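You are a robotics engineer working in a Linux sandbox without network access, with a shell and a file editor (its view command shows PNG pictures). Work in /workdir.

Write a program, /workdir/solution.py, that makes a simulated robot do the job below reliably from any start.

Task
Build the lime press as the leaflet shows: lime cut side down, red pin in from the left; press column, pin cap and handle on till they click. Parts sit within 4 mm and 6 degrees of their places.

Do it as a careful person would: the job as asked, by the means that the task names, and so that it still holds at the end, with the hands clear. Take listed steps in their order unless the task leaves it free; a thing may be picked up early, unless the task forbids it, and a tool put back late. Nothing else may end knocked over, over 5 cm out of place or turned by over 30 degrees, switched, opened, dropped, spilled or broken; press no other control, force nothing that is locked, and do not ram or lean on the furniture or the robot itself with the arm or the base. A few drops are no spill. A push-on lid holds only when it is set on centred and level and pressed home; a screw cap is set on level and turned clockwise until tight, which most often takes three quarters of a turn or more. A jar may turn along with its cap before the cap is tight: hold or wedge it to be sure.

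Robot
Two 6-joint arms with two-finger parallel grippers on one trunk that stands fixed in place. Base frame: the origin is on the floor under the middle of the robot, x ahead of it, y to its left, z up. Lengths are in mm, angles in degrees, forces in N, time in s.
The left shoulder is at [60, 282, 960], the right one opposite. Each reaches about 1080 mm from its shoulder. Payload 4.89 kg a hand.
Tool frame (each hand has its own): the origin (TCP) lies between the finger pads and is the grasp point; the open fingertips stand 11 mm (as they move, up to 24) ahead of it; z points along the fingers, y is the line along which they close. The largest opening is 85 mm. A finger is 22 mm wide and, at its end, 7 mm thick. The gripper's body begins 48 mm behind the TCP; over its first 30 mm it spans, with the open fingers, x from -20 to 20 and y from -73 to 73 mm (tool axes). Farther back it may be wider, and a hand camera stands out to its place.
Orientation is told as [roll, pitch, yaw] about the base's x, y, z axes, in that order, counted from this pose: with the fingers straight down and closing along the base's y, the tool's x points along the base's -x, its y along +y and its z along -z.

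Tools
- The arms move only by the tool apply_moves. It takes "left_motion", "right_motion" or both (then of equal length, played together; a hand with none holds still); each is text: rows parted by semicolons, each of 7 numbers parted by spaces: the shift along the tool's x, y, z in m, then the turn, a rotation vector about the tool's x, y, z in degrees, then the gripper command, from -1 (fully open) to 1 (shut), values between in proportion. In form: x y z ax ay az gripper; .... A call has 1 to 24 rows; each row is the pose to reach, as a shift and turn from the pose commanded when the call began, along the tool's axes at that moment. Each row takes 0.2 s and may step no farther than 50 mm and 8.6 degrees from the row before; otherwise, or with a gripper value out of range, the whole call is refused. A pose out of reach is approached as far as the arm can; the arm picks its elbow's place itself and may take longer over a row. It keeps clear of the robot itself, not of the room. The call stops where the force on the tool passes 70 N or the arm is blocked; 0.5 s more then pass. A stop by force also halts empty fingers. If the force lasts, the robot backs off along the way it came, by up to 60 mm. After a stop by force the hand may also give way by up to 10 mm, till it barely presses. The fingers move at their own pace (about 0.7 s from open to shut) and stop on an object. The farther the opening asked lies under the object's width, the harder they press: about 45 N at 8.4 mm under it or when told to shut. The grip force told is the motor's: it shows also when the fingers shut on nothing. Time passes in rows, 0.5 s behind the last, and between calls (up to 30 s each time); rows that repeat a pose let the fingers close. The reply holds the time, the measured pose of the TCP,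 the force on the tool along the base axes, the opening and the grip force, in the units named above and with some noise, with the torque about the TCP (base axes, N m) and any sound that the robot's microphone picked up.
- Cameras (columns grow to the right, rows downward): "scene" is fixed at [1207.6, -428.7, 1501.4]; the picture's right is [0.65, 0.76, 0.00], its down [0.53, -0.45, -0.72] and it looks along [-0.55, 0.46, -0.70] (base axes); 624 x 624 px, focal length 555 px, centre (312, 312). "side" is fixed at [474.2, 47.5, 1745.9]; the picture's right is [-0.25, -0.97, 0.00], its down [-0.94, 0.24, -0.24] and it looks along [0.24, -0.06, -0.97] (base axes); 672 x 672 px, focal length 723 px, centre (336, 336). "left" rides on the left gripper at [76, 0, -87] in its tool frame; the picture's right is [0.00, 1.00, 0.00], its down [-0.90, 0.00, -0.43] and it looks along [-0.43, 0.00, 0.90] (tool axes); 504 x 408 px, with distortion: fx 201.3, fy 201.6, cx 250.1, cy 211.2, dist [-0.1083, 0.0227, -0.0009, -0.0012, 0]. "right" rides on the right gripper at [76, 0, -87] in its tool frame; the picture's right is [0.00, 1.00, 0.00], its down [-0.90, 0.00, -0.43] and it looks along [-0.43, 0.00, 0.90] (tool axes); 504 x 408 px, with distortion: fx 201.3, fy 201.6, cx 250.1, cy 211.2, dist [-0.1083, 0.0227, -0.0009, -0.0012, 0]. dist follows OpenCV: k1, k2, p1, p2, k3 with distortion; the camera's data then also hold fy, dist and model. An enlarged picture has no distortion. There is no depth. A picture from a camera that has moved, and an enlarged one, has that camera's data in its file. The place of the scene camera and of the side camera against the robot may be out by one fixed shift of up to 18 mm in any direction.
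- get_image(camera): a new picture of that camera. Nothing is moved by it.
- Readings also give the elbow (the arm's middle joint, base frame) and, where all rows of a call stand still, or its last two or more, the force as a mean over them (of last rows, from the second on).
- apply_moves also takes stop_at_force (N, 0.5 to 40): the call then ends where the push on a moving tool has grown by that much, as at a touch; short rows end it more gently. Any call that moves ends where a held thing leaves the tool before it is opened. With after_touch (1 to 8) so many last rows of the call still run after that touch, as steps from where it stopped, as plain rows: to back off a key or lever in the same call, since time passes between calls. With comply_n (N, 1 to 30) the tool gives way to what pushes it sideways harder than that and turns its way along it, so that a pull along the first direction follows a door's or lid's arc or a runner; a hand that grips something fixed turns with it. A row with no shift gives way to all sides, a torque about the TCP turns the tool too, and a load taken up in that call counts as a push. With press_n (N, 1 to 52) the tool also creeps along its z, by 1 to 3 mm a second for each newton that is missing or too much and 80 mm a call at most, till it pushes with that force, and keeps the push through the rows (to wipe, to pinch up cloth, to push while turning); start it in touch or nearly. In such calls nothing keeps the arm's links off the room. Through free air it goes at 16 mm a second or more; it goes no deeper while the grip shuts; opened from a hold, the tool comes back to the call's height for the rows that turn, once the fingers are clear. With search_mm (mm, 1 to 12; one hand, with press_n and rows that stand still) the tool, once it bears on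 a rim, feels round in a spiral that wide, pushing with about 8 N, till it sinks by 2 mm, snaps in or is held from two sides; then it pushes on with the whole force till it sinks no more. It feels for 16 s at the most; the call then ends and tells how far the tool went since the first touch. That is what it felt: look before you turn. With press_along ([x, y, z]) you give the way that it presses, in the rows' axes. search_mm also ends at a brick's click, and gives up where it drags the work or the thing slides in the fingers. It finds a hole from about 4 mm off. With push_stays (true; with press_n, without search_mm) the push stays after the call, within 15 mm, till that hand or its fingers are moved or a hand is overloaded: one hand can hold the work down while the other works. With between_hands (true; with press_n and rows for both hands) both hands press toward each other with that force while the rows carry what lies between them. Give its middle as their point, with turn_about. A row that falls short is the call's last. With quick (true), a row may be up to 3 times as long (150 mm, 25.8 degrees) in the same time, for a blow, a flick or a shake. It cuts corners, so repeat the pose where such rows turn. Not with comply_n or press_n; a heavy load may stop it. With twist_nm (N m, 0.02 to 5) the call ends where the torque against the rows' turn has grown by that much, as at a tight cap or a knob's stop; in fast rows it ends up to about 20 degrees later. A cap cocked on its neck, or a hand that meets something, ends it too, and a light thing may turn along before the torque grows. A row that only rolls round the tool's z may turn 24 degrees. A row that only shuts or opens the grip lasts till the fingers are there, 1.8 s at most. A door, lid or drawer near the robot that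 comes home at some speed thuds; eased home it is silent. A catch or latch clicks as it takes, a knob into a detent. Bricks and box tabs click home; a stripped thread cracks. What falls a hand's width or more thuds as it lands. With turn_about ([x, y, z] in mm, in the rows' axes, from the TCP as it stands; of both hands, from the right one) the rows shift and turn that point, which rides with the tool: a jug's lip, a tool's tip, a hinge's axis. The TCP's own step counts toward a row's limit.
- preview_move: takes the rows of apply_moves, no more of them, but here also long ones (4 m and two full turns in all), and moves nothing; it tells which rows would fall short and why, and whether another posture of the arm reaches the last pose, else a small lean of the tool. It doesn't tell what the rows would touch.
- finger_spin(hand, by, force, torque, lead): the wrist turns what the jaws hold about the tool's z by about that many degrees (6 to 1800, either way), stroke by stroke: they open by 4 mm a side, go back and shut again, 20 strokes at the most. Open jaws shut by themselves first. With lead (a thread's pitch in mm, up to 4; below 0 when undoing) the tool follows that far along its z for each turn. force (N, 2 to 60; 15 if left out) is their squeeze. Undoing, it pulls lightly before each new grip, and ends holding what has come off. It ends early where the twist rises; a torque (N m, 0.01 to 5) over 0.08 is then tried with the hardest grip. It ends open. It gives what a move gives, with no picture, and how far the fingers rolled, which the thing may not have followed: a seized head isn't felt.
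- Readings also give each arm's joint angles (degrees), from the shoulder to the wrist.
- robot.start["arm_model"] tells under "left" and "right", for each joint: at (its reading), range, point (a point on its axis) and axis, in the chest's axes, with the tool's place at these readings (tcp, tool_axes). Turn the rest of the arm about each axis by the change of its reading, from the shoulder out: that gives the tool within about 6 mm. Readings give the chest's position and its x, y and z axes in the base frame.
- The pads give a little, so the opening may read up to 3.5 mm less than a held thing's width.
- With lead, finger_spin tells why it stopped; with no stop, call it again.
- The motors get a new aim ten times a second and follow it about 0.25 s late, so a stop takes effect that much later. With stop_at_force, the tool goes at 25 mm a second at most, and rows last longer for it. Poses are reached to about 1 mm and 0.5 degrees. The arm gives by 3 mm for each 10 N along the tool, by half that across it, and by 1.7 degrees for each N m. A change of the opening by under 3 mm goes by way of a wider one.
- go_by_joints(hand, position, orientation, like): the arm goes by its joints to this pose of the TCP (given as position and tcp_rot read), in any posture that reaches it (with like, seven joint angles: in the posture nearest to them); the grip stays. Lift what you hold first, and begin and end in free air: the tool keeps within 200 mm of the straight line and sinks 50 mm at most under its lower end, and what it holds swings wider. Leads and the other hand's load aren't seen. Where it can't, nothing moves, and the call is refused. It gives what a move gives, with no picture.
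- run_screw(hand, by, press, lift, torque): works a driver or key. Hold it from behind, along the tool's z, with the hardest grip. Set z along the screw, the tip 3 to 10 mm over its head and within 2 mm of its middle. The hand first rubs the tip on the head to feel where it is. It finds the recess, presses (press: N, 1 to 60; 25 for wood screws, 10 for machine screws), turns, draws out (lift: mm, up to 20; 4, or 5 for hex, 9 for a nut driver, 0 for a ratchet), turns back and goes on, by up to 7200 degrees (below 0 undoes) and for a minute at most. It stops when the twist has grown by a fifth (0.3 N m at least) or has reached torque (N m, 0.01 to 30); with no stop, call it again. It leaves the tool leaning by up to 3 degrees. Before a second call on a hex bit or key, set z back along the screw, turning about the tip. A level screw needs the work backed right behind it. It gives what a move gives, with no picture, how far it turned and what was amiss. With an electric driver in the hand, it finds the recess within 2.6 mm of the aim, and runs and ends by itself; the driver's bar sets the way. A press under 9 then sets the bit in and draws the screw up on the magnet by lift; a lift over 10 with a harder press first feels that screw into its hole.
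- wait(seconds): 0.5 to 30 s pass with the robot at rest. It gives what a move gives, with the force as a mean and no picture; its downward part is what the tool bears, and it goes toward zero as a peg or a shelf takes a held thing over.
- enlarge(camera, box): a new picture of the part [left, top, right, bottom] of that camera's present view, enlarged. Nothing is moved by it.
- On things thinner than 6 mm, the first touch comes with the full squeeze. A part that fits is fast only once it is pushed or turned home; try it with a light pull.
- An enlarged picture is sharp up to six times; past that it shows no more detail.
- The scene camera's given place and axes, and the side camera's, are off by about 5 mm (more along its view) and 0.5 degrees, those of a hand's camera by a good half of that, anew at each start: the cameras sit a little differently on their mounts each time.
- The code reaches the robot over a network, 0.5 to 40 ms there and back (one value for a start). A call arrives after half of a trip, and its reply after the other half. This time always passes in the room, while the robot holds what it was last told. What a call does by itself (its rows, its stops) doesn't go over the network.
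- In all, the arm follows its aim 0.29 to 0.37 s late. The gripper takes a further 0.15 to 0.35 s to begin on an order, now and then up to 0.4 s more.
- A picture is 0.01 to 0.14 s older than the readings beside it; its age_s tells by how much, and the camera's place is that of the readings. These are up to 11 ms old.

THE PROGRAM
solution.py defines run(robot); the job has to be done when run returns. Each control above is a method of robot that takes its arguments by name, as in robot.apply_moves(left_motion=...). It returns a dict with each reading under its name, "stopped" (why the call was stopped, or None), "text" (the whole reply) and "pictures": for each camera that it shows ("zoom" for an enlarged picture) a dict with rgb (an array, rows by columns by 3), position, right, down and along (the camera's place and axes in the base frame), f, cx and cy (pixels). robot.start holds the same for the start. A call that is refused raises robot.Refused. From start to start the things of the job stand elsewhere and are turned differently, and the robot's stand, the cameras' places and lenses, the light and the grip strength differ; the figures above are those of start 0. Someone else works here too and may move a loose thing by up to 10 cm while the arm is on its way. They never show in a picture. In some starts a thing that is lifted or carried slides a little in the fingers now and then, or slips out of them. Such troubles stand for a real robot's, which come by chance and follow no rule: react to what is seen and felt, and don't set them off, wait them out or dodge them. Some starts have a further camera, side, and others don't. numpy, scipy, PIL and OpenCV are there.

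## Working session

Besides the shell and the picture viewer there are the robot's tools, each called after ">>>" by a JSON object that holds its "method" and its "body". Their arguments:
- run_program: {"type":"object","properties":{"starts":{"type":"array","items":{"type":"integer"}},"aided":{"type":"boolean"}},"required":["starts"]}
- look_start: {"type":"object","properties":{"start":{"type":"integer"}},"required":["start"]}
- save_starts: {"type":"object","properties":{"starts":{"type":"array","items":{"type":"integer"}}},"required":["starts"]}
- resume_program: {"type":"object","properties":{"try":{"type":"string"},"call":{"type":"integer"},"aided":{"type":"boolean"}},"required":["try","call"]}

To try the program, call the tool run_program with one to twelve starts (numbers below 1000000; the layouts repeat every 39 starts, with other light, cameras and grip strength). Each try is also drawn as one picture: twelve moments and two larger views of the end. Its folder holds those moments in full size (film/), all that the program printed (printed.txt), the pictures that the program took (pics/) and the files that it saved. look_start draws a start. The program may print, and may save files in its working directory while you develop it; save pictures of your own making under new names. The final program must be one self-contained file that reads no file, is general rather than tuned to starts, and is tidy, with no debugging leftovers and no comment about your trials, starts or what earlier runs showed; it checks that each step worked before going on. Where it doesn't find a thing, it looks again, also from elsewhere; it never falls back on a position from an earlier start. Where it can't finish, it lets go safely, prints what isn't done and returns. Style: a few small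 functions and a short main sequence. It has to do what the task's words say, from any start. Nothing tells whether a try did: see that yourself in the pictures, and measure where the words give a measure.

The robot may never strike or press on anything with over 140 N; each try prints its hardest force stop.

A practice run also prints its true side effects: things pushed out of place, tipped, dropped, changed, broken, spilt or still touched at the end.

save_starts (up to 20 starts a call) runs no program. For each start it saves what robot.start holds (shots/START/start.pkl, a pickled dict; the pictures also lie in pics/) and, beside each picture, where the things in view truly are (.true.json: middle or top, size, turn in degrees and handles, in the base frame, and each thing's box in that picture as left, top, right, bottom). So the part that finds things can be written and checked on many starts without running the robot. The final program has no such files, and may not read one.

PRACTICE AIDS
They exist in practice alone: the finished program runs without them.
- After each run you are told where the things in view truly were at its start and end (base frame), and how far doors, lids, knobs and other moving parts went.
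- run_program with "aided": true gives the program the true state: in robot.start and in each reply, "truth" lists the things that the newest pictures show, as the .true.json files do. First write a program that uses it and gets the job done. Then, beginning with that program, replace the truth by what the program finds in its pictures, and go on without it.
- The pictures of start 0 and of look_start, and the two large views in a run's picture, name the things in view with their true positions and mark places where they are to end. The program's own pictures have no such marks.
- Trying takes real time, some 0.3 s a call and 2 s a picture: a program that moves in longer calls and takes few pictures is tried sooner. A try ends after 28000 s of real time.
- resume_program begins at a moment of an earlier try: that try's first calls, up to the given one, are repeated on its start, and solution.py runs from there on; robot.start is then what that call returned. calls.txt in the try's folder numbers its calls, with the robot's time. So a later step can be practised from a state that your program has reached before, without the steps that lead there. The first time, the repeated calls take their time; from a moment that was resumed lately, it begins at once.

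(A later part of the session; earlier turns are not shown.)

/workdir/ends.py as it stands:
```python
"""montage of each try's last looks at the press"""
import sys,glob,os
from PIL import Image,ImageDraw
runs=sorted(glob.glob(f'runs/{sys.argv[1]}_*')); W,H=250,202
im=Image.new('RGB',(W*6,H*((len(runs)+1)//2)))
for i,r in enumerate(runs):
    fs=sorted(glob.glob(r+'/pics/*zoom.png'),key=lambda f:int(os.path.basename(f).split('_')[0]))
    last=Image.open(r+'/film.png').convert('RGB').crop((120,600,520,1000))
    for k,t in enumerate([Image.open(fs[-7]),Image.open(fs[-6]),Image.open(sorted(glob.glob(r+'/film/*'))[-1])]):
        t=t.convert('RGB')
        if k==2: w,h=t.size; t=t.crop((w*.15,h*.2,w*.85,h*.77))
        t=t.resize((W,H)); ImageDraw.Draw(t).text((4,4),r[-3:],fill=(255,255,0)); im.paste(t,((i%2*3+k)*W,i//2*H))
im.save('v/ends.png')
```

>>> {"method": "run_program", "body": {"starts": [621,622,623,624,625,626,627,628,629,630,631,632]}}

```text
start 621: the program ran to its end; ended at 816 s after 442 calls; force stops 0; side effects: none; picture: runs/051_start621/film.png
truly, at the start (base frame, mm): press base middle [803.0, 35.0, 749.0], turned -89.0 degrees; juice beaker middle [906.0, -330.0, 766.0], turned 158.0 degrees; ring bracket middle [764.0, 250.0, 762.0], turned -90.0 degrees; press funnel middle [971.0, 308.0, 757.0], turned -84.0 degrees; press strainer middle [888.0, -208.0, 753.0], turned 30.0 degrees; key lime half middle [734.0, -330.0, 751.0], turned 96.0 degrees; press lever middle [851.0, -125.0, 759.0], turned -90.0 degrees; pivot pin middle [752.0, 161.0, 756.0], turned 90.0 degrees; press column middle [958.0, 29.0, 812.0], turned -175.0 degrees; pin cap middle [724.0, -135.0, 756.0], turned 97.0 degrees; lever handle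 middle [752.0, -185.0, 757.0], turned -90.0 degrees; left press parts tray middle [812.0, 210.0, 754.0], turned -90.0 degrees; right press parts tray middle [812.0, -180.0, 748.0], turned -90.0 degrees
truly, at the end (base frame, mm): press base middle [803.0, 35.0, 749.0], turned -89.0 degrees; juice beaker middle [783.0, 35.0, 778.0], turned 173.0 degrees; ring bracket middle [815.0, 35.0, 838.0], turned -88.0 degrees; press funnel middle [783.0, 34.0, 826.0], turned -118.0 degrees; press strainer middle [783.0, 34.0, 843.0], turned 42.0 degrees; key lime half middle [784.0, 34.0, 857.0], turned -174.0 degrees; press lever middle [802.0, 34.0, 873.0], turned -88.0 degrees; pivot pin middle [858.0, 38.0, 879.0], turned -166.0 degrees; press column middle [858.0, 36.0, 818.0], turned 92.0 degrees; pin cap middle [859.0, 13.0, 879.0], turned -2.0 degrees; lever handle middle [724.0, 32.0, 875.0], turned -88.0 degrees
Trouble: the lever has slipped from the right hand.
The press is built.

start 622: the program ran to its end; ended at 743 s after 393 calls; force stops 0; side effects: none; picture: runs/051_start622/film.png
truly, at the start (base frame, mm): press base middle [737.0, 6.0, 749.0], turned -98.0 degrees; juice beaker middle [877.0, -274.0, 766.0], turned 146.0 degrees; ring bracket middle [664.0, 250.0, 762.0], turned -90.0 degrees; press funnel middle [871.0, 273.0, 757.0], turned -45.0 degrees; press strainer middle [663.0, -378.0, 748.0], turned -112.0 degrees; key lime half middle [774.0, -337.0, 751.0], turned -150.0 degrees; press lever middle [751.0, -125.0, 759.0], turned -90.0 degrees; pivot pin middle [652.0, 161.0, 756.0], turned 90.0 degrees; press column middle [563.0, 134.0, 812.0], turned -96.0 degrees; pin cap middle [624.0, -135.0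, 756.0], turned 92.0 degrees; lever handle middle [652.0, -185.0, 757.0], turned -90.0 degrees; left press parts tray middle [712.0, 210.0, 754.0], turned -90.0 degrees; right press parts tray middle [712.0, -180.0, 748.0], turned -90.0 degrees
truly, at the end (base frame, mm): press base middle [737.0, 6.0, 749.0], turned -98.0 degrees; juice beaker middle [717.0, 9.0, 778.0], turned 138.0 degrees; ring bracket middle [748.0, 5.0, 838.0], turned -99.0 degrees; press funnel middle [718.0, 9.0, 826.0], turned -65.0 degrees; press strainer middle [718.0, 9.0, 843.0], turned -136.0 degrees; key lime half middle [717.0, 9.0, 857.0], turned -133.0 degrees; press lever middle [735.0, 7.0, 873.0], turned -99.0 degrees; pivot pin middle [792.0, 0.0, 878.0], turned -122.0 degrees; press column middle [791.0, -2.0, 818.0], turned -99.0 degrees; pin cap middle [788.0, -25.0, 879.0], turned -104.0 degrees; lever handle middle [658.0, 19.0, 875.0], turned -99.0 degrees
Trouble: the fingers missed the cap.
The press is built.

start 623: the program ran to its end; ended at 611 s after 336 calls; force stops 0; side effects: none; picture: runs/051_start623/film.png
truly, at the start (base frame, mm): press base middle [657.0, 21.0, 749.0], turned -95.0 degrees; juice beaker middle [668.0, -355.0, 766.0], turned -107.0 degrees; ring bracket middle [564.0, 250.0, 762.0], turned -90.0 degrees; press funnel middle [507.0, -16.0, 756.0], turned 114.0 degrees; press strainer middle [582.0, -332.0, 748.0], turned -105.0 degrees; key lime half middle [461.0, -136.0, 751.0], turned 76.0 degrees; press lever middle [651.0, -125.0, 759.0], turned -90.0 degrees; pivot pin middle [552.0, 161.0, 756.0], turned 90.0 degrees; press column middle [708.0, 338.0, 812.0], turned -83.0 degrees; pin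 cap middle [524.0, -135.0, 756.0], turned 92.0 degrees; lever handle middle [552.0, -185.0, 757.0], turned -90.0 degrees; right press parts tray middle [612.0, -180.0, 748.0], turned -90.0 degrees; left press parts tray middle [612.0, 210.0, 754.0], turned -90.0 degrees
truly, at the end (base frame, mm): press base middle [657.0, 21.0, 749.0], turned -95.0 degrees; juice beaker middle [638.0, 23.0, 778.0], turned -97.0 degrees; ring bracket middle [669.0, 20.0, 838.0], turned -96.0 degrees; press funnel middle [638.0, 24.0, 826.0], turned 108.0 degrees; press strainer middle [638.0, 24.0, 843.0], turned -80.0 degrees; key lime half middle [638.0, 24.0, 857.0], turned 115.0 degrees; press lever middle [656.0, 22.0, 873.0], turned -96.0 degrees; pivot pin middle [712.0, 18.0, 879.0], turned -166.0 degrees; press column middle [712.0, 16.0, 818.0], turned -96.0 degrees; pin cap middle [710.0, -7.0, 879.0], turned -175.0 degrees; lever handle middle [578.0, 30.0, 875.0], turned -96.0 degrees; left press parts tray middle [612.0, 210.0, 754.0], turned -90.0 degrees; right press parts tray middle [612.0, -180.0, 748.0], turned -90.0 degrees
The press is built.

start 624: the program ran to its end; ended at 863 s after 457 calls; force stops 0; side effects: none; picture: runs/051_start624/film.png
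truly, at the start (base frame, mm): press base middle [803.0, 11.0, 749.0], turned -101.0 degrees; juice beaker middle [814.0, -309.0, 766.0], turned -137.0 degrees; ring bracket middle [732.0, 260.0, 762.0], turned 98.0 degrees; press funnel middle [952.0, 211.0, 756.0], turned -95.0 degrees; press strainer middle [706.0, -361.0, 748.0], turned -83.0 degrees; key lime half middle [635.0, -40.0, 751.0], turned -61.0 degrees; press lever middle [801.0, -125.0, 759.0], turned -90.0 degrees; pivot pin middle [702.0, 161.0, 756.0], turned 90.0 degrees; press column middle [638.0, 41.0, 812.0], turned 52.0 degrees; pin cap middle [674.0, -135.0, 756.0], turned 92.0 degrees; lever handle middle [702.0, -185.0, 757.0], turned -90.0 degrees; left press parts tray middle [762.0, 210.0, 754.0], turned -90.0 degrees; right press parts tray middle [762.0, -180.0, 748.0], turned -90.0 degrees
truly, at the end (base frame, mm): press base middle [803.0, 12.0, 749.0], turned -101.0 degrees; juice beaker middle [783.0, 16.0, 778.0], turned -117.0 degrees; ring bracket middle [814.0, 10.0, 838.0], turned -101.0 degrees; press funnel middle [783.0, 16.0, 826.0], turned -91.0 degrees; press strainer middle [783.0, 15.0, 843.0], turned -34.0 degrees; key lime half middle [784.0, 16.0, 857.0], turned -57.0 degrees; press lever middle [801.0, 12.0, 873.0], turned -101.0 degrees; pivot pin middle [857.0, 3.0, 878.0], turned -11.0 degrees; press column middle [857.0, 1.0, 818.0], turned 79.0 degrees; pin cap middle [852.0, -22.0, 878.0], turned 169.0 degrees; lever handle middle [724.0, 27.0, 875.0], turned -101.0 degrees
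Trouble: the bracket did not go home.
Trouble: the bracket did not go home.
The press is built.

start 625: the program ran to its end; ended at 663 s after 374 calls; force stops 0; side effects: none; picture: runs/051_start625/film.png
truly, at the start (base frame, mm): press base middle [762.0, -88.0, 749.0], turned 76.0 degrees; juice beaker middle [563.0, -418.0, 766.0], turned -17.0 degrees; ring bracket middle [832.0, 270.0, 757.0], turned 81.0 degrees; press funnel middle [780.0, 152.0, 762.0], turned -90.0 degrees; press strainer middle [618.0, -90.0, 748.0], turned -21.0 degrees; key lime half middle [634.0, -338.0, 756.0], turned -90.0 degrees; press lever middle [751.0, -225.0, 759.0], turned -90.0 degrees; pivot pin middle [652.0, 61.0, 756.0], turned 90.0 degrees; press column middle [879.0, 91.0, 812.0], turned -176.0 degrees; pin cap middle [624.0, -235.0, 756.0], turned 90.0 degrees; lever handle middle [652.0, -285.0, 757.0], turned -90.0 degrees; left press parts tray middle [712.0, 110.0, 754.0], turned -90.0 degrees; right press parts tray middle [712.0, -280.0, 748.0], turned -90.0 degrees
truly, at the end (base frame, mm): press base middle [762.0, -79.0, 749.0], turned -91.0 degrees; juice beaker middle [741.0, -80.0, 778.0], turned 12.0 degrees; ring bracket middle [773.0, -80.0, 838.0], turned -90.0 degrees; press funnel middle [741.0, -81.0, 826.0], turned -105.0 degrees; press strainer middle [741.0, -81.0, 843.0], turned -22.0 degrees; key lime half middle [742.0, -81.0, 857.0], turned -15.0 degrees; press lever middle [760.0, -81.0, 873.0], turned -89.0 degrees; pivot pin middle [817.0, -78.0, 878.0], turned -81.0 degrees; press column middle [817.0, -80.0, 818.0], turned -90.0 degrees; pin cap middle [817.0, -103.0, 879.0], turned -35.0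 degrees; lever handle middle [682.0, -82.0, 875.0], turned -89.0 degrees
The press is built.

start 626: the program ran to its end; ended at 864 s after 463 calls; force stops 0; side effects: none; picture: runs/051_start626/film.png
truly, at the start (base frame, mm): press base middle [764.0, -50.0, 749.0], turned -92.0 degrees; juice beaker middle [769.0, -276.0, 771.0], turned 104.0 degrees; ring bracket middle [664.0, 200.0, 762.0], turned -90.0 degrees; press funnel middle [780.0, 202.0, 762.0], turned -90.0 degrees; press strainer middle [601.0, -396.0, 748.0], turned 99.0 degrees; key lime half middle [725.0, -404.0, 751.0], turned -75.0 degrees; press lever middle [751.0, -175.0, 759.0], turned -90.0 degrees; pivot pin middle [652.0, 111.0, 756.0], turned 90.0 degrees; press column middle [771.0, 302.0, 812.0], turned -7.0 degrees; pin cap middle [624.0, -185.0, 756.0], turned 96.0 degrees; lever handle middle [652.0, -235.0, 757.0], turned -90.0 degrees; right press parts tray middle [712.0, -230.0, 748.0], turned -90.0 degrees; left press parts tray middle [712.0, 160.0, 754.0], turned -90.0 degrees
truly, at the end (base frame, mm): press base middle [764.0, -50.0, 749.0], turned -92.0 degrees; juice beaker middle [744.0, -50.0, 778.0], turned 118.0 degrees; ring bracket middle [776.0, -51.0, 838.0], turned -91.0 degrees; press funnel middle [744.0, -51.0, 826.0], turned -122.0 degrees; press strainer middle [744.0, -52.0, 843.0], turned 127.0 degrees; key lime half middle [745.0, -51.0, 857.0], turned -75.0 degrees; press lever middle [763.0, -51.0, 873.0], turned -91.0 degrees; pivot pin middle [819.0, -50.0, 879.0], turned -154.0 degrees; press column middle [819.0, -52.0, 818.0], turned -91.0 degrees; pin cap middle [819.0, -75.0, 879.0], turned -171.0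 degrees; lever handle middle [684.0, -50.0, 875.0], turned -91.0 degrees
Trouble: the column has slipped from the left hand.
Trouble: the fingers missed the pin.
The press is built.

start 627: the program ran to its end; ended at 827 s after 447 calls; force stops 0; side effects: none; picture: runs/051_start627/film.png
truly, at the start (base frame, mm): press base middle [874.0, -32.0, 749.0], turned 75.0 degrees; juice beaker middle [1051.0, -295.0, 766.0], turned 129.0 degrees; ring bracket middle [814.0, 200.0, 762.0], turned -90.0 degrees; press funnel middle [1027.0, 51.0, 756.0], turned 102.0 degrees; press strainer middle [795.0, -399.0, 748.0], turned -95.0 degrees; key lime half middle [1034.0, -190.0, 751.0], turned 46.0 degrees; press lever middle [901.0, -175.0, 759.0], turned -90.0 degrees; pivot pin middle [802.0, 111.0, 756.0], turned 90.0 degrees; press column middle [738.0, 14.0, 812.0], turned -169.0 degrees; pin cap middle [774.0, -185.0, 756.0], turned 92.0 degrees; lever handle middle [802.0, -235.0, 757.0], turned -90.0 degrees; right press parts tray middle [862.0, -230.0, 748.0], turned -90.0 degrees
truly, at the end (base frame, mm): press base middle [796.0, -31.0, 749.0], turned -91.0 degrees; juice beaker middle [776.0, -30.0, 778.0], turned 127.0 degrees; ring bracket middle [808.0, -31.0, 838.0], turned -91.0 degrees; press funnel middle [776.0, -30.0, 826.0], turned 85.0 degrees; press strainer middle [776.0, -29.0, 843.0], turned -69.0 degrees; key lime half middle [777.0, -29.0, 857.0], turned 89.0 degrees; press lever middle [795.0, -30.0, 873.0], turned -92.0 degrees; pivot pin middle [852.0, -30.0, 879.0], turned -149.0 degrees; press column middle [851.0, -32.0, 818.0], turned -91.0 degrees; pin cap middle [851.0, -55.0, 879.0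], turned -159.0 degrees; lever handle middle [717.0, -28.0, 875.0], turned -92.0 degrees
The press is built.

start 628: the program ran to its end; ended at 605 s after 353 calls; force stops 0; side effects: none; picture: runs/051_start628/film.png
truly, at the start (base frame, mm): press base middle [893.0, -33.0, 749.0], turned -93.0 degrees; juice beaker middle [944.0, -275.0, 771.0], turned -90.0 degrees; ring bracket middle [814.0, 200.0, 762.0], turned -90.0 degrees; press funnel middle [903.0, 86.0, 762.0], turned 74.0 degrees; press strainer middle [839.0, -294.0, 753.0], turned 0.0 degrees; key lime half middle [718.0, -374.0, 751.0], turned 65.0 degrees; press lever middle [901.0, -175.0, 759.0], turned -90.0 degrees; pivot pin middle [802.0, 111.0, 756.0], turned 90.0 degrees; press column middle [1054.0, 217.0, 812.0], turned 58.0 degrees; pin cap middle [774.0, -185.0, 756.0], turned 95.0 degrees; lever handle middle [802.0, -235.0, 757.0], turned -90.0 degrees; right press parts tray middle [862.0, -230.0, 748.0], turned -90.0 degrees; left press parts tray middle [862.0, 160.0, 754.0], turned -90.0 degrees
truly, at the end (base frame, mm): press base middle [799.0, -33.0, 749.0], turned -91.0 degrees; juice beaker middle [779.0, -33.0, 778.0], turned -76.0 degrees; ring bracket middle [810.0, -34.0, 838.0], turned -91.0 degrees; press funnel middle [779.0, -32.0, 826.0], turned 72.0 degrees; press strainer middle [779.0, -32.0, 843.0], turned 12.0 degrees; key lime half middle [779.0, -32.0, 857.0], turned 92.0 degrees; press lever middle [797.0, -33.0, 873.0], turned -92.0 degrees; pivot pin middle [854.0, -33.0, 879.0], turned -166.0 degrees; press column middle [854.0, -35.0, 818.0], turned 89.0 degrees; pin cap middle [854.0, -58.0, 879.0], turned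 -152.0 degrees; lever handle middle [719.0, -30.0, 875.0], turned -92.0 degrees
The press is built.

start 629: the program ran to its end; ended at 583 s after 330 calls; force stops 0; side effects: none; picture: runs/051_start629/film.png
truly, at the start (base frame, mm): press base middle [858.0, 15.0, 749.0], turned -75.0 degrees; juice beaker middle [890.0, -204.0, 771.0], turned -16.0 degrees; ring bracket middle [764.0, 250.0, 762.0], turned -90.0 degrees; press funnel middle [876.0, 365.0, 756.0], turned -77.0 degrees; press strainer middle [890.0, -308.0, 748.0], turned 159.0 degrees; key lime half middle [667.0, -309.0, 751.0], turned -14.0 degrees; press lever middle [851.0, -125.0, 759.0], turned -90.0 degrees; pivot pin middle [752.0, 161.0, 756.0], turned 90.0 degrees; press column middle [716.0, -24.0, 812.0], turned 31.0 degrees; pin cap middle [724.0, -135.0, 756.0], turned 96.0 degrees; lever handle middle [752.0, -185.0, 757.0], turned -90.0 degrees; left press parts tray middle [812.0, 210.0, 754.0], turned -90.0 degrees; right press parts tray middle [812.0, -180.0, 748.0], turned -90.0 degrees
truly, at the end (base frame, mm): press base middle [858.0, 15.0, 749.0], turned -75.0 degrees; juice beaker middle [839.0, 10.0, 778.0], turned 0.0 degrees; ring bracket middle [869.0, 18.0, 838.0], turned -75.0 degrees; press funnel middle [838.0, 9.0, 826.0], turned -107.0 degrees; press strainer middle [839.0, 9.0, 843.0], turned 129.0 degrees; key lime half middle [839.0, 9.0, 857.0], turned 30.0 degrees; press lever middle [856.0, 14.0, 873.0], turned -75.0 degrees; pivot pin middle [911.0, 31.0, 878.0], turned -71.0 degrees; press column middle [911.0, 29.0, 818.0], turned 105.0 degrees; pin cap middle [917.0, 7.0, 879.0], turned 14.0 degrees;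 lever handle middle [781.0, -7.0, 875.0], turned -75.0 degrees
The press is built.

start 630: the program ran to its end; ended at 701 s after 381 calls; force stops 0; side effects: none; picture: runs/051_start630/film.png
truly, at the start (base frame, mm): press base middle [748.0, -5.0, 749.0], turned -92.0 degrees; juice beaker middle [844.0, -225.0, 771.0], turned -90.0 degrees; ring bracket middle [714.0, 250.0, 762.0], turned -90.0 degrees; press funnel middle [839.0, 132.0, 763.0], turned 64.0 degrees; press strainer middle [916.0, 13.0, 748.0], turned 107.0 degrees; key lime half middle [777.0, -362.0, 751.0], turned -24.0 degrees; press lever middle [801.0, -125.0, 759.0], turned -90.0 degrees; pivot pin middle [702.0, 161.0, 756.0], turned 90.0 degrees; press column middle [919.0, 160.0, 812.0], turned -58.0 degrees; pin cap middle [674.0, -135.0, 756.0], turned 97.0 degrees; lever handle middle [702.0, -185.0, 757.0], turned -90.0 degrees; right press parts tray middle [762.0, -180.0, 748.0], turned -90.0 degrees; left press parts tray middle [762.0, 210.0, 754.0], turned -90.0 degrees
truly, at the end (base frame, mm): press base middle [748.0, -5.0, 749.0], turned -92.0 degrees; juice beaker middle [728.0, -5.0, 778.0], turned -62.0 degrees; ring bracket middle [759.0, -6.0, 838.0], turned -92.0 degrees; press funnel middle [728.0, -4.0, 826.0], turned 63.0 degrees; press strainer middle [728.0, -4.0, 843.0], turned 135.0 degrees; key lime half middle [729.0, -5.0, 857.0], turned -34.0 degrees; press lever middle [746.0, -5.0, 873.0], turned -91.0 degrees; pivot pin middle [803.0, -5.0, 879.0], turned -152.0 degrees; press column middle [803.0, -7.0, 818.0], turned -92.0 degrees; pin cap middle [802.0, -30.0, 879.0], turned -118.0 degrees; lever handle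 middle [668.0, -3.0, 875.0], turned -91.0 degrees
Trouble: the lime has slipped from the right hand.
The press is built.

start 631: the program ran to its end; ended at 685 s after 365 calls; force stops 0; side effects: none; picture: runs/051_start631/film.png
truly, at the start (base frame, mm): press base middle [673.0, -31.0, 749.0], turned -102.0 degrees; juice beaker middle [812.0, -358.0, 766.0], turned -70.0 degrees; ring bracket middle [773.0, 308.0, 757.0], turned 88.0 degrees; press funnel middle [610.0, 332.0, 756.0], turned 24.0 degrees; press strainer middle [593.0, -292.0, 753.0], turned 176.0 degrees; key lime half middle [621.0, -413.0, 751.0], turned -44.0 degrees; press lever middle [701.0, -175.0, 759.0], turned -90.0 degrees; pivot pin middle [602.0, 111.0, 756.0], turned 90.0 degrees; press column middle [807.0, 221.0, 812.0], turned -90.0 degrees; pin cap middle [574.0, -185.0, 756.0], turned 89.0 degrees; lever handle middle [602.0, -235.0, 757.0], turned -90.0 degrees; left press parts tray middle [662.0, 160.0, 754.0], turned -90.0 degrees; right press parts tray middle [662.0, -230.0, 748.0], turned -90.0 degrees
truly, at the end (base frame, mm): press base middle [673.0, -31.0, 749.0], turned -102.0 degrees; juice beaker middle [654.0, -27.0, 778.0], turned -82.0 degrees; ring bracket middle [684.0, -33.0, 838.0], turned -102.0 degrees; press funnel middle [654.0, -26.0, 826.0], turned -3.0 degrees; press strainer middle [654.0, -26.0, 843.0], turned -166.0 degrees; key lime half middle [654.0, -26.0, 857.0], turned 4.0 degrees; press lever middle [671.0, -30.0, 873.0], turned -103.0 degrees; pivot pin middle [727.0, -41.0, 879.0], turned -130.0 degrees; press column middle [726.0, -42.0, 818.0], turned -102.0 degrees; pin cap middle [722.0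, -65.0, 879.0], turned -174.0 degrees; lever handle middle [595.0, -13.0, 875.0], turned -103.0 degrees
Trouble: the lever has slipped from the right hand.
The press is built.

start 632: the program ran to its end; ended at 568 s after 322 calls; force stops 0; side effects: none; picture: runs/051_start632/film.png
truly, at the start (base frame, mm): press base middle [849.0, -37.0, 749.0], turned -98.0 degrees; juice beaker middle [619.0, -380.0, 766.0], turned -52.0 degrees; ring bracket middle [714.0, 200.0, 762.0], turned -90.0 degrees; press funnel middle [918.0, 184.0, 757.0], turned -74.0 degrees; press strainer middle [920.0, -154.0, 748.0], turned 89.0 degrees; key lime half middle [715.0, -289.0, 756.0], turned 40.0 degrees; press lever middle [801.0, -175.0, 759.0], turned -90.0 degrees; pivot pin middle [702.0, 111.0, 756.0], turned 90.0 degrees; press column middle [668.0, -58.0, 812.0], turned 56.0 degrees; pin cap middle [674.0, -185.0, 756.0], turned 90.0 degrees; lever handle middle [702.0, -235.0, 757.0], turned -90.0 degrees; left press parts tray middle [762.0, 160.0, 754.0], turned -90.0 degrees; right press parts tray middle [762.0, -230.0, 748.0], turned -90.0 degrees
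truly, at the end (base frame, mm): press base middle [849.0, -37.0, 749.0], turned -98.0 degrees; juice beaker middle [829.0, -35.0, 778.0], turned -45.0 degrees; ring bracket middle [860.0, -39.0, 838.0], turned -98.0 degrees; press funnel middle [829.0, -34.0, 826.0], turned -72.0 degrees; press strainer middle [829.0, -34.0, 843.0], turned 95.0 degrees; key lime half middle [830.0, -34.0, 857.0], turned 17.0 degrees; press lever middle [847.0, -36.0, 873.0], turned -99.0 degrees; pivot pin middle [904.0, -43.0, 879.0], turned -9.0 degrees; press column middle [903.0, -45.0, 818.0], turned 82.0 degrees; pin cap middle [900.0, -68.0, 879.0], turned -179.0 degrees; lever handle middle [770.0, -25.0, 875.0], turned -99.0 degrees
The press is built.
```

```bash
cd /workdir && cmp solution.py old/final_051.py && python3 ends.py 051 && ls runs | tail -14
```

```text
050_start619
050_start620
051_start621
051_start622
051_start623
051_start624
051_start625
051_start626
051_start627
051_start628
051_start629
051_start630
051_start631
051_start632
```

View /workdir/v/ends.png

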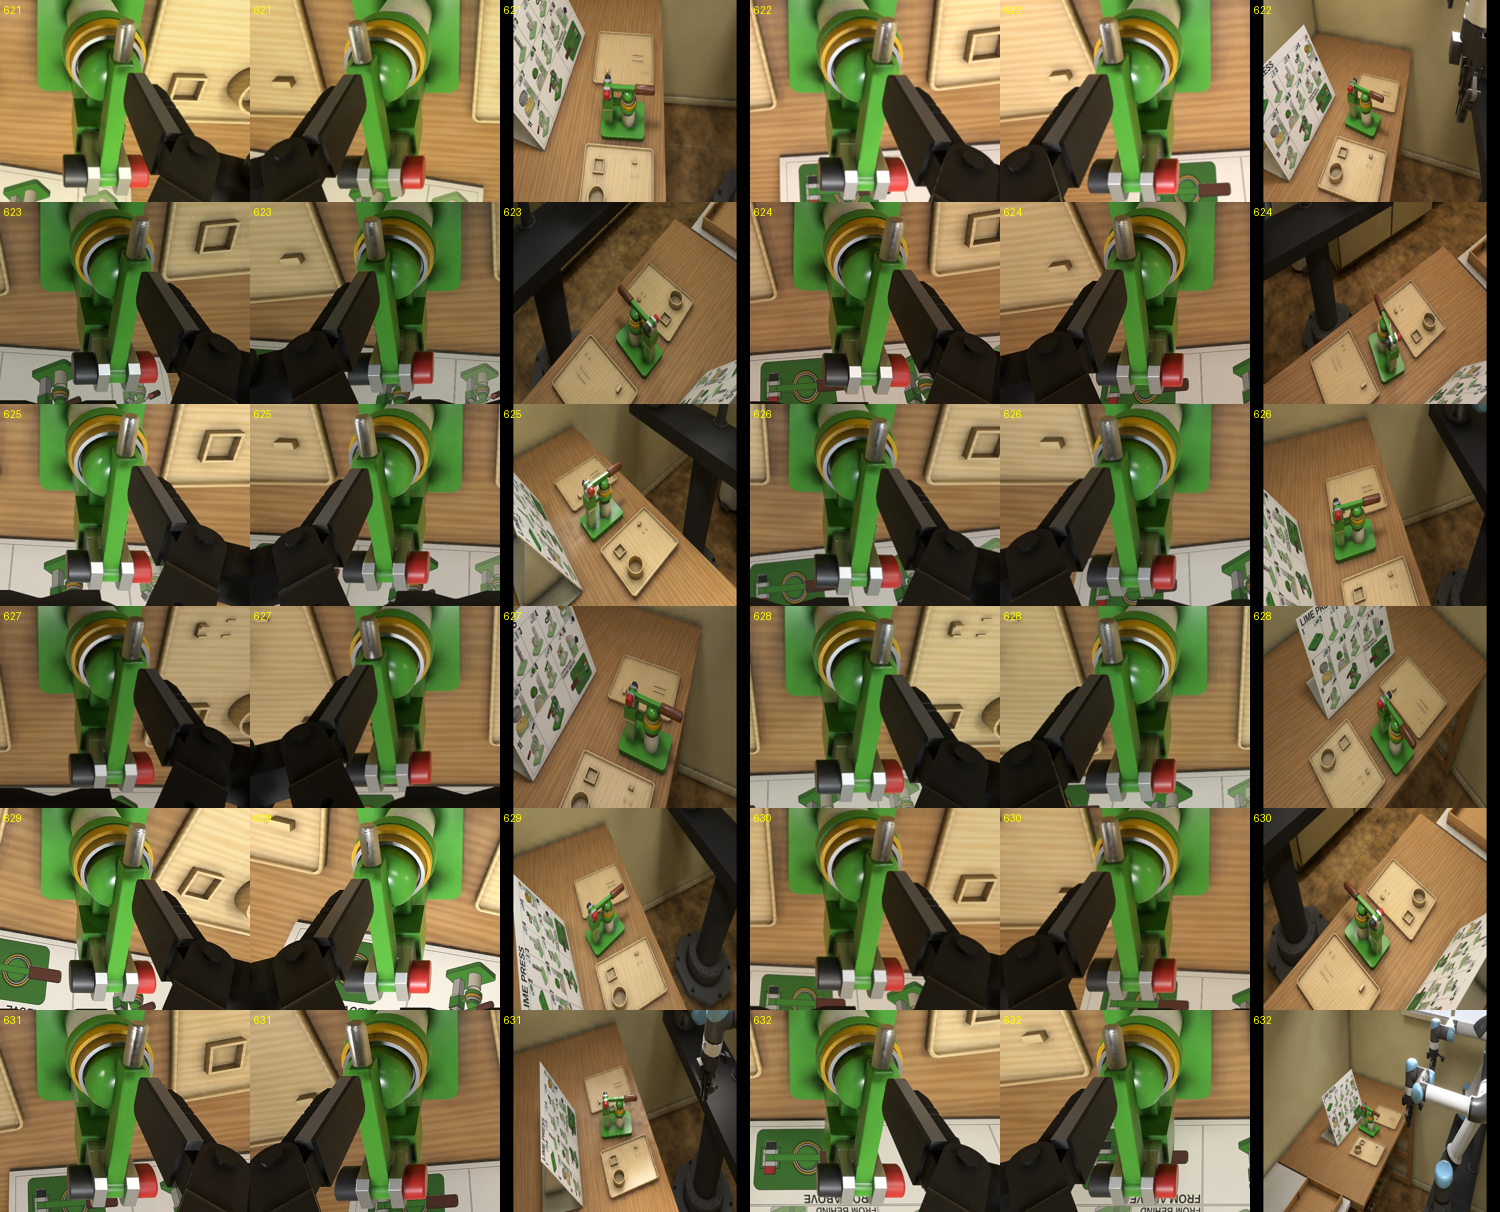

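```bash
cd /workdir && cat src/j_steps.py
```

```text
# ---------------------------------------------------------------- the steps

ATTEMPTS = 6


def grab(cell, hand, name, grasp, aside):
    """Come down on the part, from that far aside, and shut the fingers on it."""
    goal = cell.places[name] @ grasp.pose
    hand.asked_gap = grasp.opening
    cell.travel(hand, hand.within_reach(hover(cell, name, shift(aside) @ withdrawn(goal, 40), 5)))
    confirm(cell, hand, name)
    hand.feel(withdrawn(goal, 40), goal, force=8)
    SAY(hand, "at", difference(goal, hand.pose))
    if (hand.pose - goal)[2, 3] > 3:
        raise Trouble(f"the fingers met something on their way to the {name}")
    hand.set_gap(SOFT_GAPS.get(name, max(0, grasp.width - 9)))
    SAY(hand, "shut")
    if not hand.grips(name, grasp.width):
        raise Trouble(f"the fingers missed the {name}")
    hold = inv(hand.pose) @ cell.places.pop(name)
    hand.load, hand.hold, hand.width = name, shift(0, inv(grasp.pose)[1, 3] - hold[1, 3], 0) @ hold, grasp.width
    gauge(cell, hand)


def short_of_seat(cell, hand):
    return (seat(cell, hand.load) - hand.pose @ hand.hold)[:3, 3] @ way_in(cell, hand.load)


def draw_out(cell, hand):
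    """Draw the load back out of its joint."""
    back = JOINTS[hand.load].stroke + 8 - short_of_seat(cell, hand)
    hand.move(shift(-back * way_in(cell, hand.load)) @ hand.aim, step=8)


def at_seat(cell, hand, name, grasp, back):
    """The tool's pose that holds the part so far back from its seat."""
    cost, pose = best_seat(cell, hand, name, grasp)
    if cost == np.inf:
        raise Trouble(f"the {name} cannot be brought to its place as it is held")
    return shift(-back * way_in(cell, name)) @ pose @ grasp.pose


def look_at_seat(cell, hand, name, grasp):
    """Look at the part's seat with the hand turned as it will be there."""
    outlook = raised(at_seat(cell, hand, name, grasp, JOINTS[name].stroke), 20)
    behind_fingers = max(0, -(inv(outlook) @ seat(cell, name))[0, 3])
    refresh(cell, hand, JOINTS[name].parent, outlook @ shift(-behind_fingers, 0, 0))


@contextlib.contextmanager
def trying(cell, pose):
    """Remembers that pose of the tool if trouble comes of it, so that the next plan goes another way."""
    try:
        yield
    except Trouble:
        cell.failed.append(pose)
        raise


def approach(cell, name, planner):
    """The plan for taking the part, after a close look at it and at its seat by the hand that is to take it."""
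    looks = []
    for _ in range(ATTEMPTS):
        if name not in cell.places:
            find_again(cell, name)
            looks = []
        hand, grasp, cell.places[name], stopover = plan = planner(cell, name) or plan_relay(cell, name)
        look = hand, stopover is None
        if look in looks[-1:]:
            return plan
        cell.park(cell.other(hand))
        hand.asked_gap = 85
        if stopover is None:
            look_at_seat(cell, hand, name, grasp)
        with trying(cell, plan.part @ grasp.pose):
            if locate(cell, hand, name, hover(cell, name, plan.part @ grasp.pose)) and look in looks:
                return plan._replace(part=cell.places[name])
        looks.append(look)
    raise Trouble(f"the {name} could not be made out from close by")


def pick_up(cell, name, planner):
    """Take the part up, or out of its joint; tells the plan."""
    hand, grasp, part, _ = plan = approach(cell, name, planner)
    joined = JOINTS[name].parent in cell.built and distance(part, seat(cell, name)) < JOINTS[name].stroke
    aside = np.zeros(3) if joined else way_past(cell, hand, name, grasp)
    with trying(cell, part @ grasp.pose):
        grab(cell, hand, name, grasp, aside)
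    if joined:
        draw_out(cell, hand)
    else:
        cell.sources[name] = hand.pose @ hand.hold
        hand.move(shift(aside + 25 * Z) @ hand.aim, step=10)
    return plan


def let_go(cell, hand):
    """Open the fingers and rise clear."""
    if hand.load:
        cell.places[hand.load], hand.load = hand.pose @ hand.hold, None
    hand.set_gap(min(85, hand.gap + 11))
    hand.move(hand.within_reach(withdrawn(hand.aim, 25)), cell.vantage(hand, withdrawn(hand.aim, 40)), step=15)


def set_down(cell, hand, goal):
    """Leave the load where that pose of the tool has it; it may tip over, so it has to be found again."""
    name = hand.load
    cell.travel(hand, cell.vantage(hand, raised(goal, 30)))
    hand.feel(raised(goal, -3), force=4)
    SAY(hand, "down", difference(goal, hand.pose))
    let_go(cell, hand)
    cell.lose(name)


def inspect(cell, hand, name):
    """Check by sight, from round the hand's pose, that the part sits in its place."""
    views = cell.two_views(hand, name, hand.aim)
    pose = fit(SHAPES[name], seat(cell, name), views, leeway(name, 3, 3))
    if name in cell.last_seen:  # it may have turned over
        pose = right_way_round(name, pose, views)
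    if not accept(cell, name, pose, views):
        raise Trouble(f"the {name} is not seen in its place")
    if not is_seated(cell, name):
        cell.lose(name)
        raise Trouble(f"the {name} does not sit right")


def recheck(cell, fallen):
    """The fallen part may have struck the one that went in last; unless it rests on that one, see if that sits."""
    name = cell.built[-1]
    heights = [apply(cell.places[part], SHAPES[part].middle)[2] for part in (name, fallen)]
    if name in JOINTS and name not in CLICKING and heights[0] > heights[1]:
        hand = cell.hands["right"]
        cell.park(cell.other(hand))
        cell.travel(hand, cell.vantage(hand, shift(seat(cell, name)[:3, 3]) @ upright(0, 20) @ shift(0, 0, -100)))
        cell.built.pop()
        inspect(cell, hand, name)
        cell.built.append(name)


def fetch(cell, name):
    """The hand that has taken the part up for its seat, after stopovers if need be; None if the part sits there."""
    for _ in range(ATTEMPTS):
        if name not in cell.places:
            find_again(cell, name)
            recheck(cell, name)
        if name not in CLICKING and is_seated(cell, name):
            return None
        hand, _, _, stopover = pick_up(cell, name, plan_pick)
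        if stopover is None:
            return hand
        set_down(cell, hand, stopover)
    raise Trouble(f"the {name} does not come to lie as it has to")


@contextlib.contextmanager
def touching(cell, name, place):
    """Gives a hand whose fingertips rest on the outer end of a part that is in; draws it off afterwards."""
    (hand, pose), way = plan_push(cell, name, place), way_in(cell, name)
    hand.asked_gap = PUSHES[name].width
    cell.travel(hand, pose)
    hand.feel(shift(20 * way) @ pose, force=3)
    SAY(hand, "touching", difference(pose, hand.pose))
    try:
        yield hand
    finally:
        hand.press(way, 1)
        hand.move(shift(-10 * way) @ hand.aim, step=8)


def line_up(cell, hand):
    """Take the load to its joint's mouth, unless it slides in by itself."""
    name, stroke = hand.load, JOINTS[hand.load].stroke
    cell.travel(hand, at_seat(cell, hand, name, hand.grasp, stroke + 10 + SAGS.get(name, 0)))
    regauge(cell, hand)
    if fouls_press(cell, at_seat(cell, hand, name, hand.grasp, JOINTS[name].fall + 3), hand.gap):
        put_back(cell, hand)
        raise Trouble(f"the {name} sits too deep in the hand")
    hand.settle(at_seat(cell, hand, name, hand.grasp, min(stroke, short_of_seat(cell, hand))), way_in(cell, name))


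def is_home(cell, hand):
    if hand.load in CLICKING:
        return cell.link.clicked
    return -4 < short_of_seat(cell, hand) < 3.5 + JOINTS[hand.load].fall


def feel_round(cell, hand):
    """Under a light push, slide the load round its joint's mouth in a spiral till it sinks."""
    way, start = way_in(cell, hand.load), short_of_seat(cell, hand)
    turns = 3.5 * np.sqrt(np.arange(40))
    spiral = 0.16 * turns[:, None] * np.c_[np.cos(turns), np.sin(turns)] @ np.linalg.svd([way])[2][1:]
    for step in np.diff(spiral, axis=0):
        if start - short_of_seat(cell, hand) < 1.5:
            hand.press(way, 3, aside=step)
            SAY(hand, "round", np.round(inv(seat(cell, hand.load)) @ hand.pose @ hand.hold, 1)[:3, 3])


def push_home(cell, hand, backer=None):
    """Push the load in, no harder than it takes; the backer pushes against it."""
    name, joint, way = hand.load, JOINTS[hand.load], way_in(cell, hand.load)
    short = functools.partial(short_of_seat, cell, hand)

    def press(force):
        if backer:
            backer.press(-way, max(2, force - 2), push_stays=True)
        hand.press(way, force, short())
        SAY(hand, f"press {force}", np.round(inv(seat(cell, name)) @ hand.pose @ hand.hold, 1)[:3, 3])

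    hand.feel(shift((short() + 2) * way) @ hand.aim, force=4, step=1.5)
    SAY(hand, "feel", np.round(inv(seat(cell, name)) @ hand.pose @ hand.hold, 1)[:3, 3])
    for force in sorted({min(force, joint.force) for force in (4, 8, 14, 20, 26)}):
        while not is_home(cell, hand) and -4 < (before := short()) < (np.inf if force <= 8 else 5):
            press(force)
            if force == 4 and short() > max(before - 1, 3 + joint.fall, joint.stroke - 7):
                feel_round(cell, hand)
            elif before - short() < max(1, before / 6):
                break
            if before - short() < 1:
                break
    for force in (10, 2) if backer else (2,):
        press(force)
    if not is_home(cell, hand):
        draw_out(cell, hand)
        raise Trouble(f"the {name} did not go home")


def put_back(cell, hand):
    """Leave the load as it lay, but a little apart from whatever it nearly touched there."""
    source, standing = cell.sources[hand.load], standing_round(cell, hand.load)
    outline = apply(source, SHAPES[hand.load].cloud[::4])
    aside = max(lattice(X, Y, 12, 3), key=lambda s: min(standing.query((outline + s)[:, :2])[0].min(), 9) - norm(s) / 4)
    set_down(cell, hand, shift(aside) @ source @ inv(hand.hold))


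def recover(cell, keep):
    """After trouble: a hand keeps its load if it may and still has it; else it ends open and clear."""
    for hand in cell.hands.values():
        name, hand.load = hand.load, None
        hand.play([hand.aim] * 2)
        if name and hand.grips(name, hand.width):
            hand.load = name
            if not keep or cell.link.popped or best_seat(cell, hand, name, hand.grasp)[0] > 60:
                put_back(cell, hand)
        elif name or not (hand.gap > 20 and hand.asked_gap and not cell.blocked(hand, [hand.pose])):
            if name:
                cell.last_seen[name] = hand.pose @ hand.hold
            let_go(cell, hand)


def secure_column(cell):
    """If a catch was heard to let go, draw the column upright by its top and press it home again."""
    if cell.link.popped:
        home, top = seat(cell, "column"), (0, 0, 144)
        hand, pose = plan_push(cell, "column", home)
        cell.park(cell.other(hand))
        leaning = in_joint(cell, "column", cell.two_views(hand, "column", raised(pose, 20)))
        lean = (apply(leaning, top) - apply(home, top)) * (1, 1, 0)
        LOG("lean", lean)
        with touching(cell, "column", shift(lean) @ home) as hand:
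            hand.press(-Z, 4)
            hand.move(shift(-lean) @ hand.aim, step=2)
            hand.press(-Z, JOINTS["column"].force)
            SAY(hand, "secured", cell.link.clicked)
        if norm(lean) > 3 and not cell.link.clicked:
            raise Trouble("the column did not click home again")
        cell.link.popped = False


def put_in(cell, hand):
    name, cell.link.clicked = hand.load, False
    line_up(cell, hand)
    with touching(cell, "pin", seat(cell, "pin")) if name == "cap" else contextlib.nullcontext() as backer:
        push_home(cell, hand, backer)
        if name in CLICKING:
            cell.built.append(name)
            cell.places[name], hand.load = seat(cell, name), None
    let_go(cell, hand)
    if name not in CLICKING:
        inspect(cell, hand, name)
        cell.built.append(name)


def add_part(cell):
    """Put in the next part in the leaflet's order."""
    secure_column(cell)
    if hand := next((hand for hand in cell.hands.values() if hand.load), None):
        cell.park(cell.other(hand))
        look_at_seat(cell, hand, hand.load, hand.grasp)
        put_in(cell, hand)
    elif cell.built == ["base"] and not workable(cell.places["base"]):
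        face_front(cell)
    elif name := next(iter(cell.missing), None):
        if hand := fetch(cell, name):
            put_in(cell, hand)
        else:
            cell.built.append(name)


def clear_lane(cell):
    """Set aside the loose parts that stand in the base's way."""
    ground = lane(cell)
    for name in JOINTS:
        if KDTree(ground[:, :2]).query(cell.points(name)[:, :2])[0].min() < 6:
            hand, _, _, stopover = pick_up(cell, name, functools.partial(plan_relay, avoid=ground))
            set_down(cell, hand, stopover)
            find_again(cell, name)


def drag(hand, poses, degrees):
    """Take the base along these poses of the tool, for as long as the fingers stay down in it."""
    for leg in np.array_split(poses, len(poses) // 5 + 1 if degrees else len(poses)):
        if (hand.pose - poses[0])[2, 3] > 5 or hand.force[2] > 30:
            break
        if degrees:
            hand.move(*leg)
        else:
            hand.press(-Z, 18, aside=(leg[0] - hand.aim)[:3, 3] * (1, 1, 0))
        SAY(hand, "sliding", (hand.pose - leg[-1])[:3, 3], (hand.pose - hand.aim)[:3, 3])
    if not degrees:
        hand.press(-Z, 1)
        SAY(hand, "eased", (hand.pose - hand.aim)[:3, 3])


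def slide_base(cell):
    """Draw or turn the base over the table, if that is of use; tells whether it was."""
    _, hand, grasp, path, degrees = plan_slide(cell)
    if not hand or distance(path[0], path[-1]) < 15 and not degrees:
        return False
    cell.park(cell.other(hand))
    refresh(cell, hand, "base", raised(path[0] @ grasp.pose, 70))
    poses = slide_poses(base_path(cell.places["base"], path[-1][:2, 3], degrees), grasp, degrees)
    hand.asked_gap = grasp.width
    cell.travel(hand, raised(poses[0], 35))
    hand.settle(raised(poses[0], 14), Z)
    confirm(cell, hand, "base")
    hand.feel(raised(hand.aim, -14), force=4)
    SAY(hand, "in base", difference(poses[0], hand.pose))
    drag(hand, poses, degrees)
    cell.places["base"] = hand.pose @ inv(grasp.pose)
    hand.move(raised(hand.aim, 40), step=10)
    SAY(hand, "risen", (hand.pose - hand.aim)[:3, 3])
    if not locate(cell, hand, "base", raised(hand.aim, 40)):
        search_for(cell, "base")
    return True


def face_front(cell):
    """Where the base stands back to front or far off, slide it so that the hands get at all its joints."""
    if "base" not in cell.places:
        search_for(cell, "base")
    for name in JOINTS.keys() - cell.places.keys():
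        find_again(cell, name)
    if not workable(cell.places["base"]) and plan_slide(cell).cost > 15:  # something is in its way
        clear_lane(cell)
    for _ in range(3):
        if workable(cell.places["base"], 845) or not slide_base(cell):
            break
    if not workable(cell.places["base"]):
        raise Trouble("the hands do not get at the base as it stands")


def persist(cell, step):
    """Do the step, and again after trouble."""
    for attempt in range(2 * ATTEMPTS):
        try:
            if attempt:
                recover(cell, keep=step is add_part and attempt % 3)
            return step(cell)
        except Trouble as trouble:
            print(f"Trouble: {trouble}.")
    raise Trouble("too many attempts")


def stand_down(cell):
    """Set down what the hands hold and take them clear."""
    regardless = contextlib.suppress(Trouble, cell.link.robot.Refused)
    for hand in cell.hands.values():
        with regardless:
            if hand.load:
                put_back(cell, hand)
        with regardless:
            let_go(cell, hand)
            cell.park(hand)


def run(robot):
    cell = Cell(robot)
    try:
        persist(cell, find_everything)
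        persist(cell, face_front)
        while cell.missing:
            persist(cell, add_part)
        persist(cell, secure_column)
        print("The press is built.")
    except (Trouble, Lost, robot.Refused) as trouble:
        print(f"Stopped: {trouble}. Not done:", ", ".join(cell.missing) or "the column's catch")
    stand_down(cell)
```

```bash
cd /workdir && cat pm.py; cut -c1-150 runs/051_start624/calls.txt | sed -n 95,240p
```

```text
import sys,glob,os
from PIL import Image,ImageDraw
run,a,b=sys.argv[1],int(sys.argv[2]),int(sys.argv[3]); cols=int(sys.argv[4]) if len(sys.argv)>4 else 4
fs=sorted((int(os.path.basename(f).split('_')[0]),f) for f in glob.glob(f'runs/{run}/pics/*zoom.png'))
fs=[(n,f) for n,f in fs if a<=n<=b]; W=1500//cols; H=W*408//504
im=Image.new('RGB',(W*cols,H*((len(fs)+cols-1)//cols)))
for i,(n,f) in enumerate(fs):
    t=Image.open(f).convert('RGB').resize((W,H)); ImageDraw.Draw(t).text((4,4),str(n),fill=(255,255,0)); im.paste(t,(i%cols*W,i//cols*H))
im.save('v/pm.png'); print(len(fs))
95 173.4 s apply_moves
96 175.4 s apply_moves
97 175.4 s enlarge
98 177.6 s apply_moves
99 177.6 s enlarge
100 182.1 s apply_moves
101 186.7 s apply_moves
102 186.7 s enlarge
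103 188.7 s apply_moves
104 188.7 s enlarge
105 194.2 s apply_moves
106 195.0 s apply_moves
107 195.0 s enlarge
108 197.2 s apply_moves
109 197.2 s enlarge
110 200.3 s apply_moves
111 200.3 s enlarge
112 203.6 s apply_moves
113 205.2 s apply_moves
114 205.2 s enlarge
115 206.7 s apply_moves
116 212.7 s apply_moves
117 213.5 s apply_moves
118 213.5 s enlarge
119 215.0 s apply_moves
120 216.0 s apply_moves
121 218.3 s apply_moves
122 223.7 s apply_moves
123 229.1 s apply_moves
124 233.9 s apply_moves
125 238.5 s apply_moves
126 240.5 s apply_moves
127 241.5 s apply_moves
128 247.4 s apply_moves
129 248.2 s apply_moves
130 251.7 s apply_moves
131 253.1 s apply_moves
132 254.5 s apply_moves
133 255.5 s apply_moves
134 259.2 s apply_moves
135 259.2 s enlarge
136 261.5 s apply_moves
137 261.5 s enlarge
138 264.5 s apply_moves
139 266.1 s apply_moves
140 267.8 s apply_moves
141 268.9 s apply_moves
142 270.5 s apply_moves
143 272.1 s apply_moves
144 273.3 s apply_moves
145 276.7 s apply_moves
146 276.7 s enlarge
147 280.6 s apply_moves
148 280.6 s enlarge
149 284.6 s apply_moves
150 284.6 s enlarge
151 288.6 s apply_moves
152 288.6 s enlarge
153 291.5 s apply_moves
154 291.5 s enlarge
155 296.3 s apply_moves
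156 300.7 s apply_moves
157 300.7 s enlarge
158 304.8 s apply_moves
159 304.8 s enlarge
160 308.8 s apply_moves
161 308.8 s enlarge
162 312.8 s apply_moves
163 312.8 s enlarge
164 315.6 s apply_moves
165 315.6 s enlarge
166 329.3 s apply_moves
167 331.3 s apply_moves
168 331.3 s enlarge
169 333.5 s apply_moves
170 333.6 s enlarge
171 338.0 s apply_moves
172 342.0 s apply_moves
173 342.0 s enlarge
174 344.0 s apply_moves
175 344.0 s enlarge
176 349.6 s apply_moves
177 350.3 s apply_moves
178 350.3 s enlarge
179 352.6 s apply_moves
180 352.6 s enlarge
181 355.5 s apply_moves
182 355.5 s enlarge
183 358.8 s apply_moves
184 360.4 s apply_moves
185 360.4 s enlarge
186 361.8 s apply_moves
187 368.0 s apply_moves
188 369.0 s apply_moves
189 369.0 s enlarge
190 370.5 s apply_moves
191 371.5 s apply_moves
192 373.8 s apply_moves
193 379.2 s apply_moves
194 384.6 s apply_moves
195 389.4 s apply_moves
196 393.9 s apply_moves
197 395.7 s apply_moves
198 396.7 s apply_moves
199 397.7 s apply_moves
200 399.8 s apply_moves
201 399.8 s enlarge
202 402.0 s apply_moves
203 402.0 s enlarge
204 404.3 s apply_moves
205 404.3 s enlarge
206 405.8 s apply_moves
207 406.8 s apply_moves
208 407.8 s apply_moves
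209 410.4 s apply_moves
210 415.8 s apply_moves
211 420.7 s apply_moves
212 423.9 s apply_moves
213 425.9 s apply_moves
214 427.5 s apply_moves
215 429.1 s apply_moves
216 430.9 s apply_moves
217 432.9 s apply_moves
218 432.9 s enlarge
219 435.0 s apply_moves
220 435.0 s enlarge
221 440.5 s apply_moves
222 440.5 s enlarge
223 442.8 s apply_moves
224 442.8 s enlarge
225 446.2 s apply_moves
226 446.2 s enlarge
227 448.4 s apply_moves
228 448.4 s enlarge
229 451.9 s apply_moves
230 451.9 s enlarge
231 455.1 s apply_moves
232 457.1 s apply_moves
233 457.1 s enlarge
234 458.6 s apply_moves
235 463.7 s apply_moves
236 463.7 s enlarge
237 465.3 s apply_moves
238 467.7 s apply_moves
239 469.5 s apply_moves
240 471.1 s apply_moves
```

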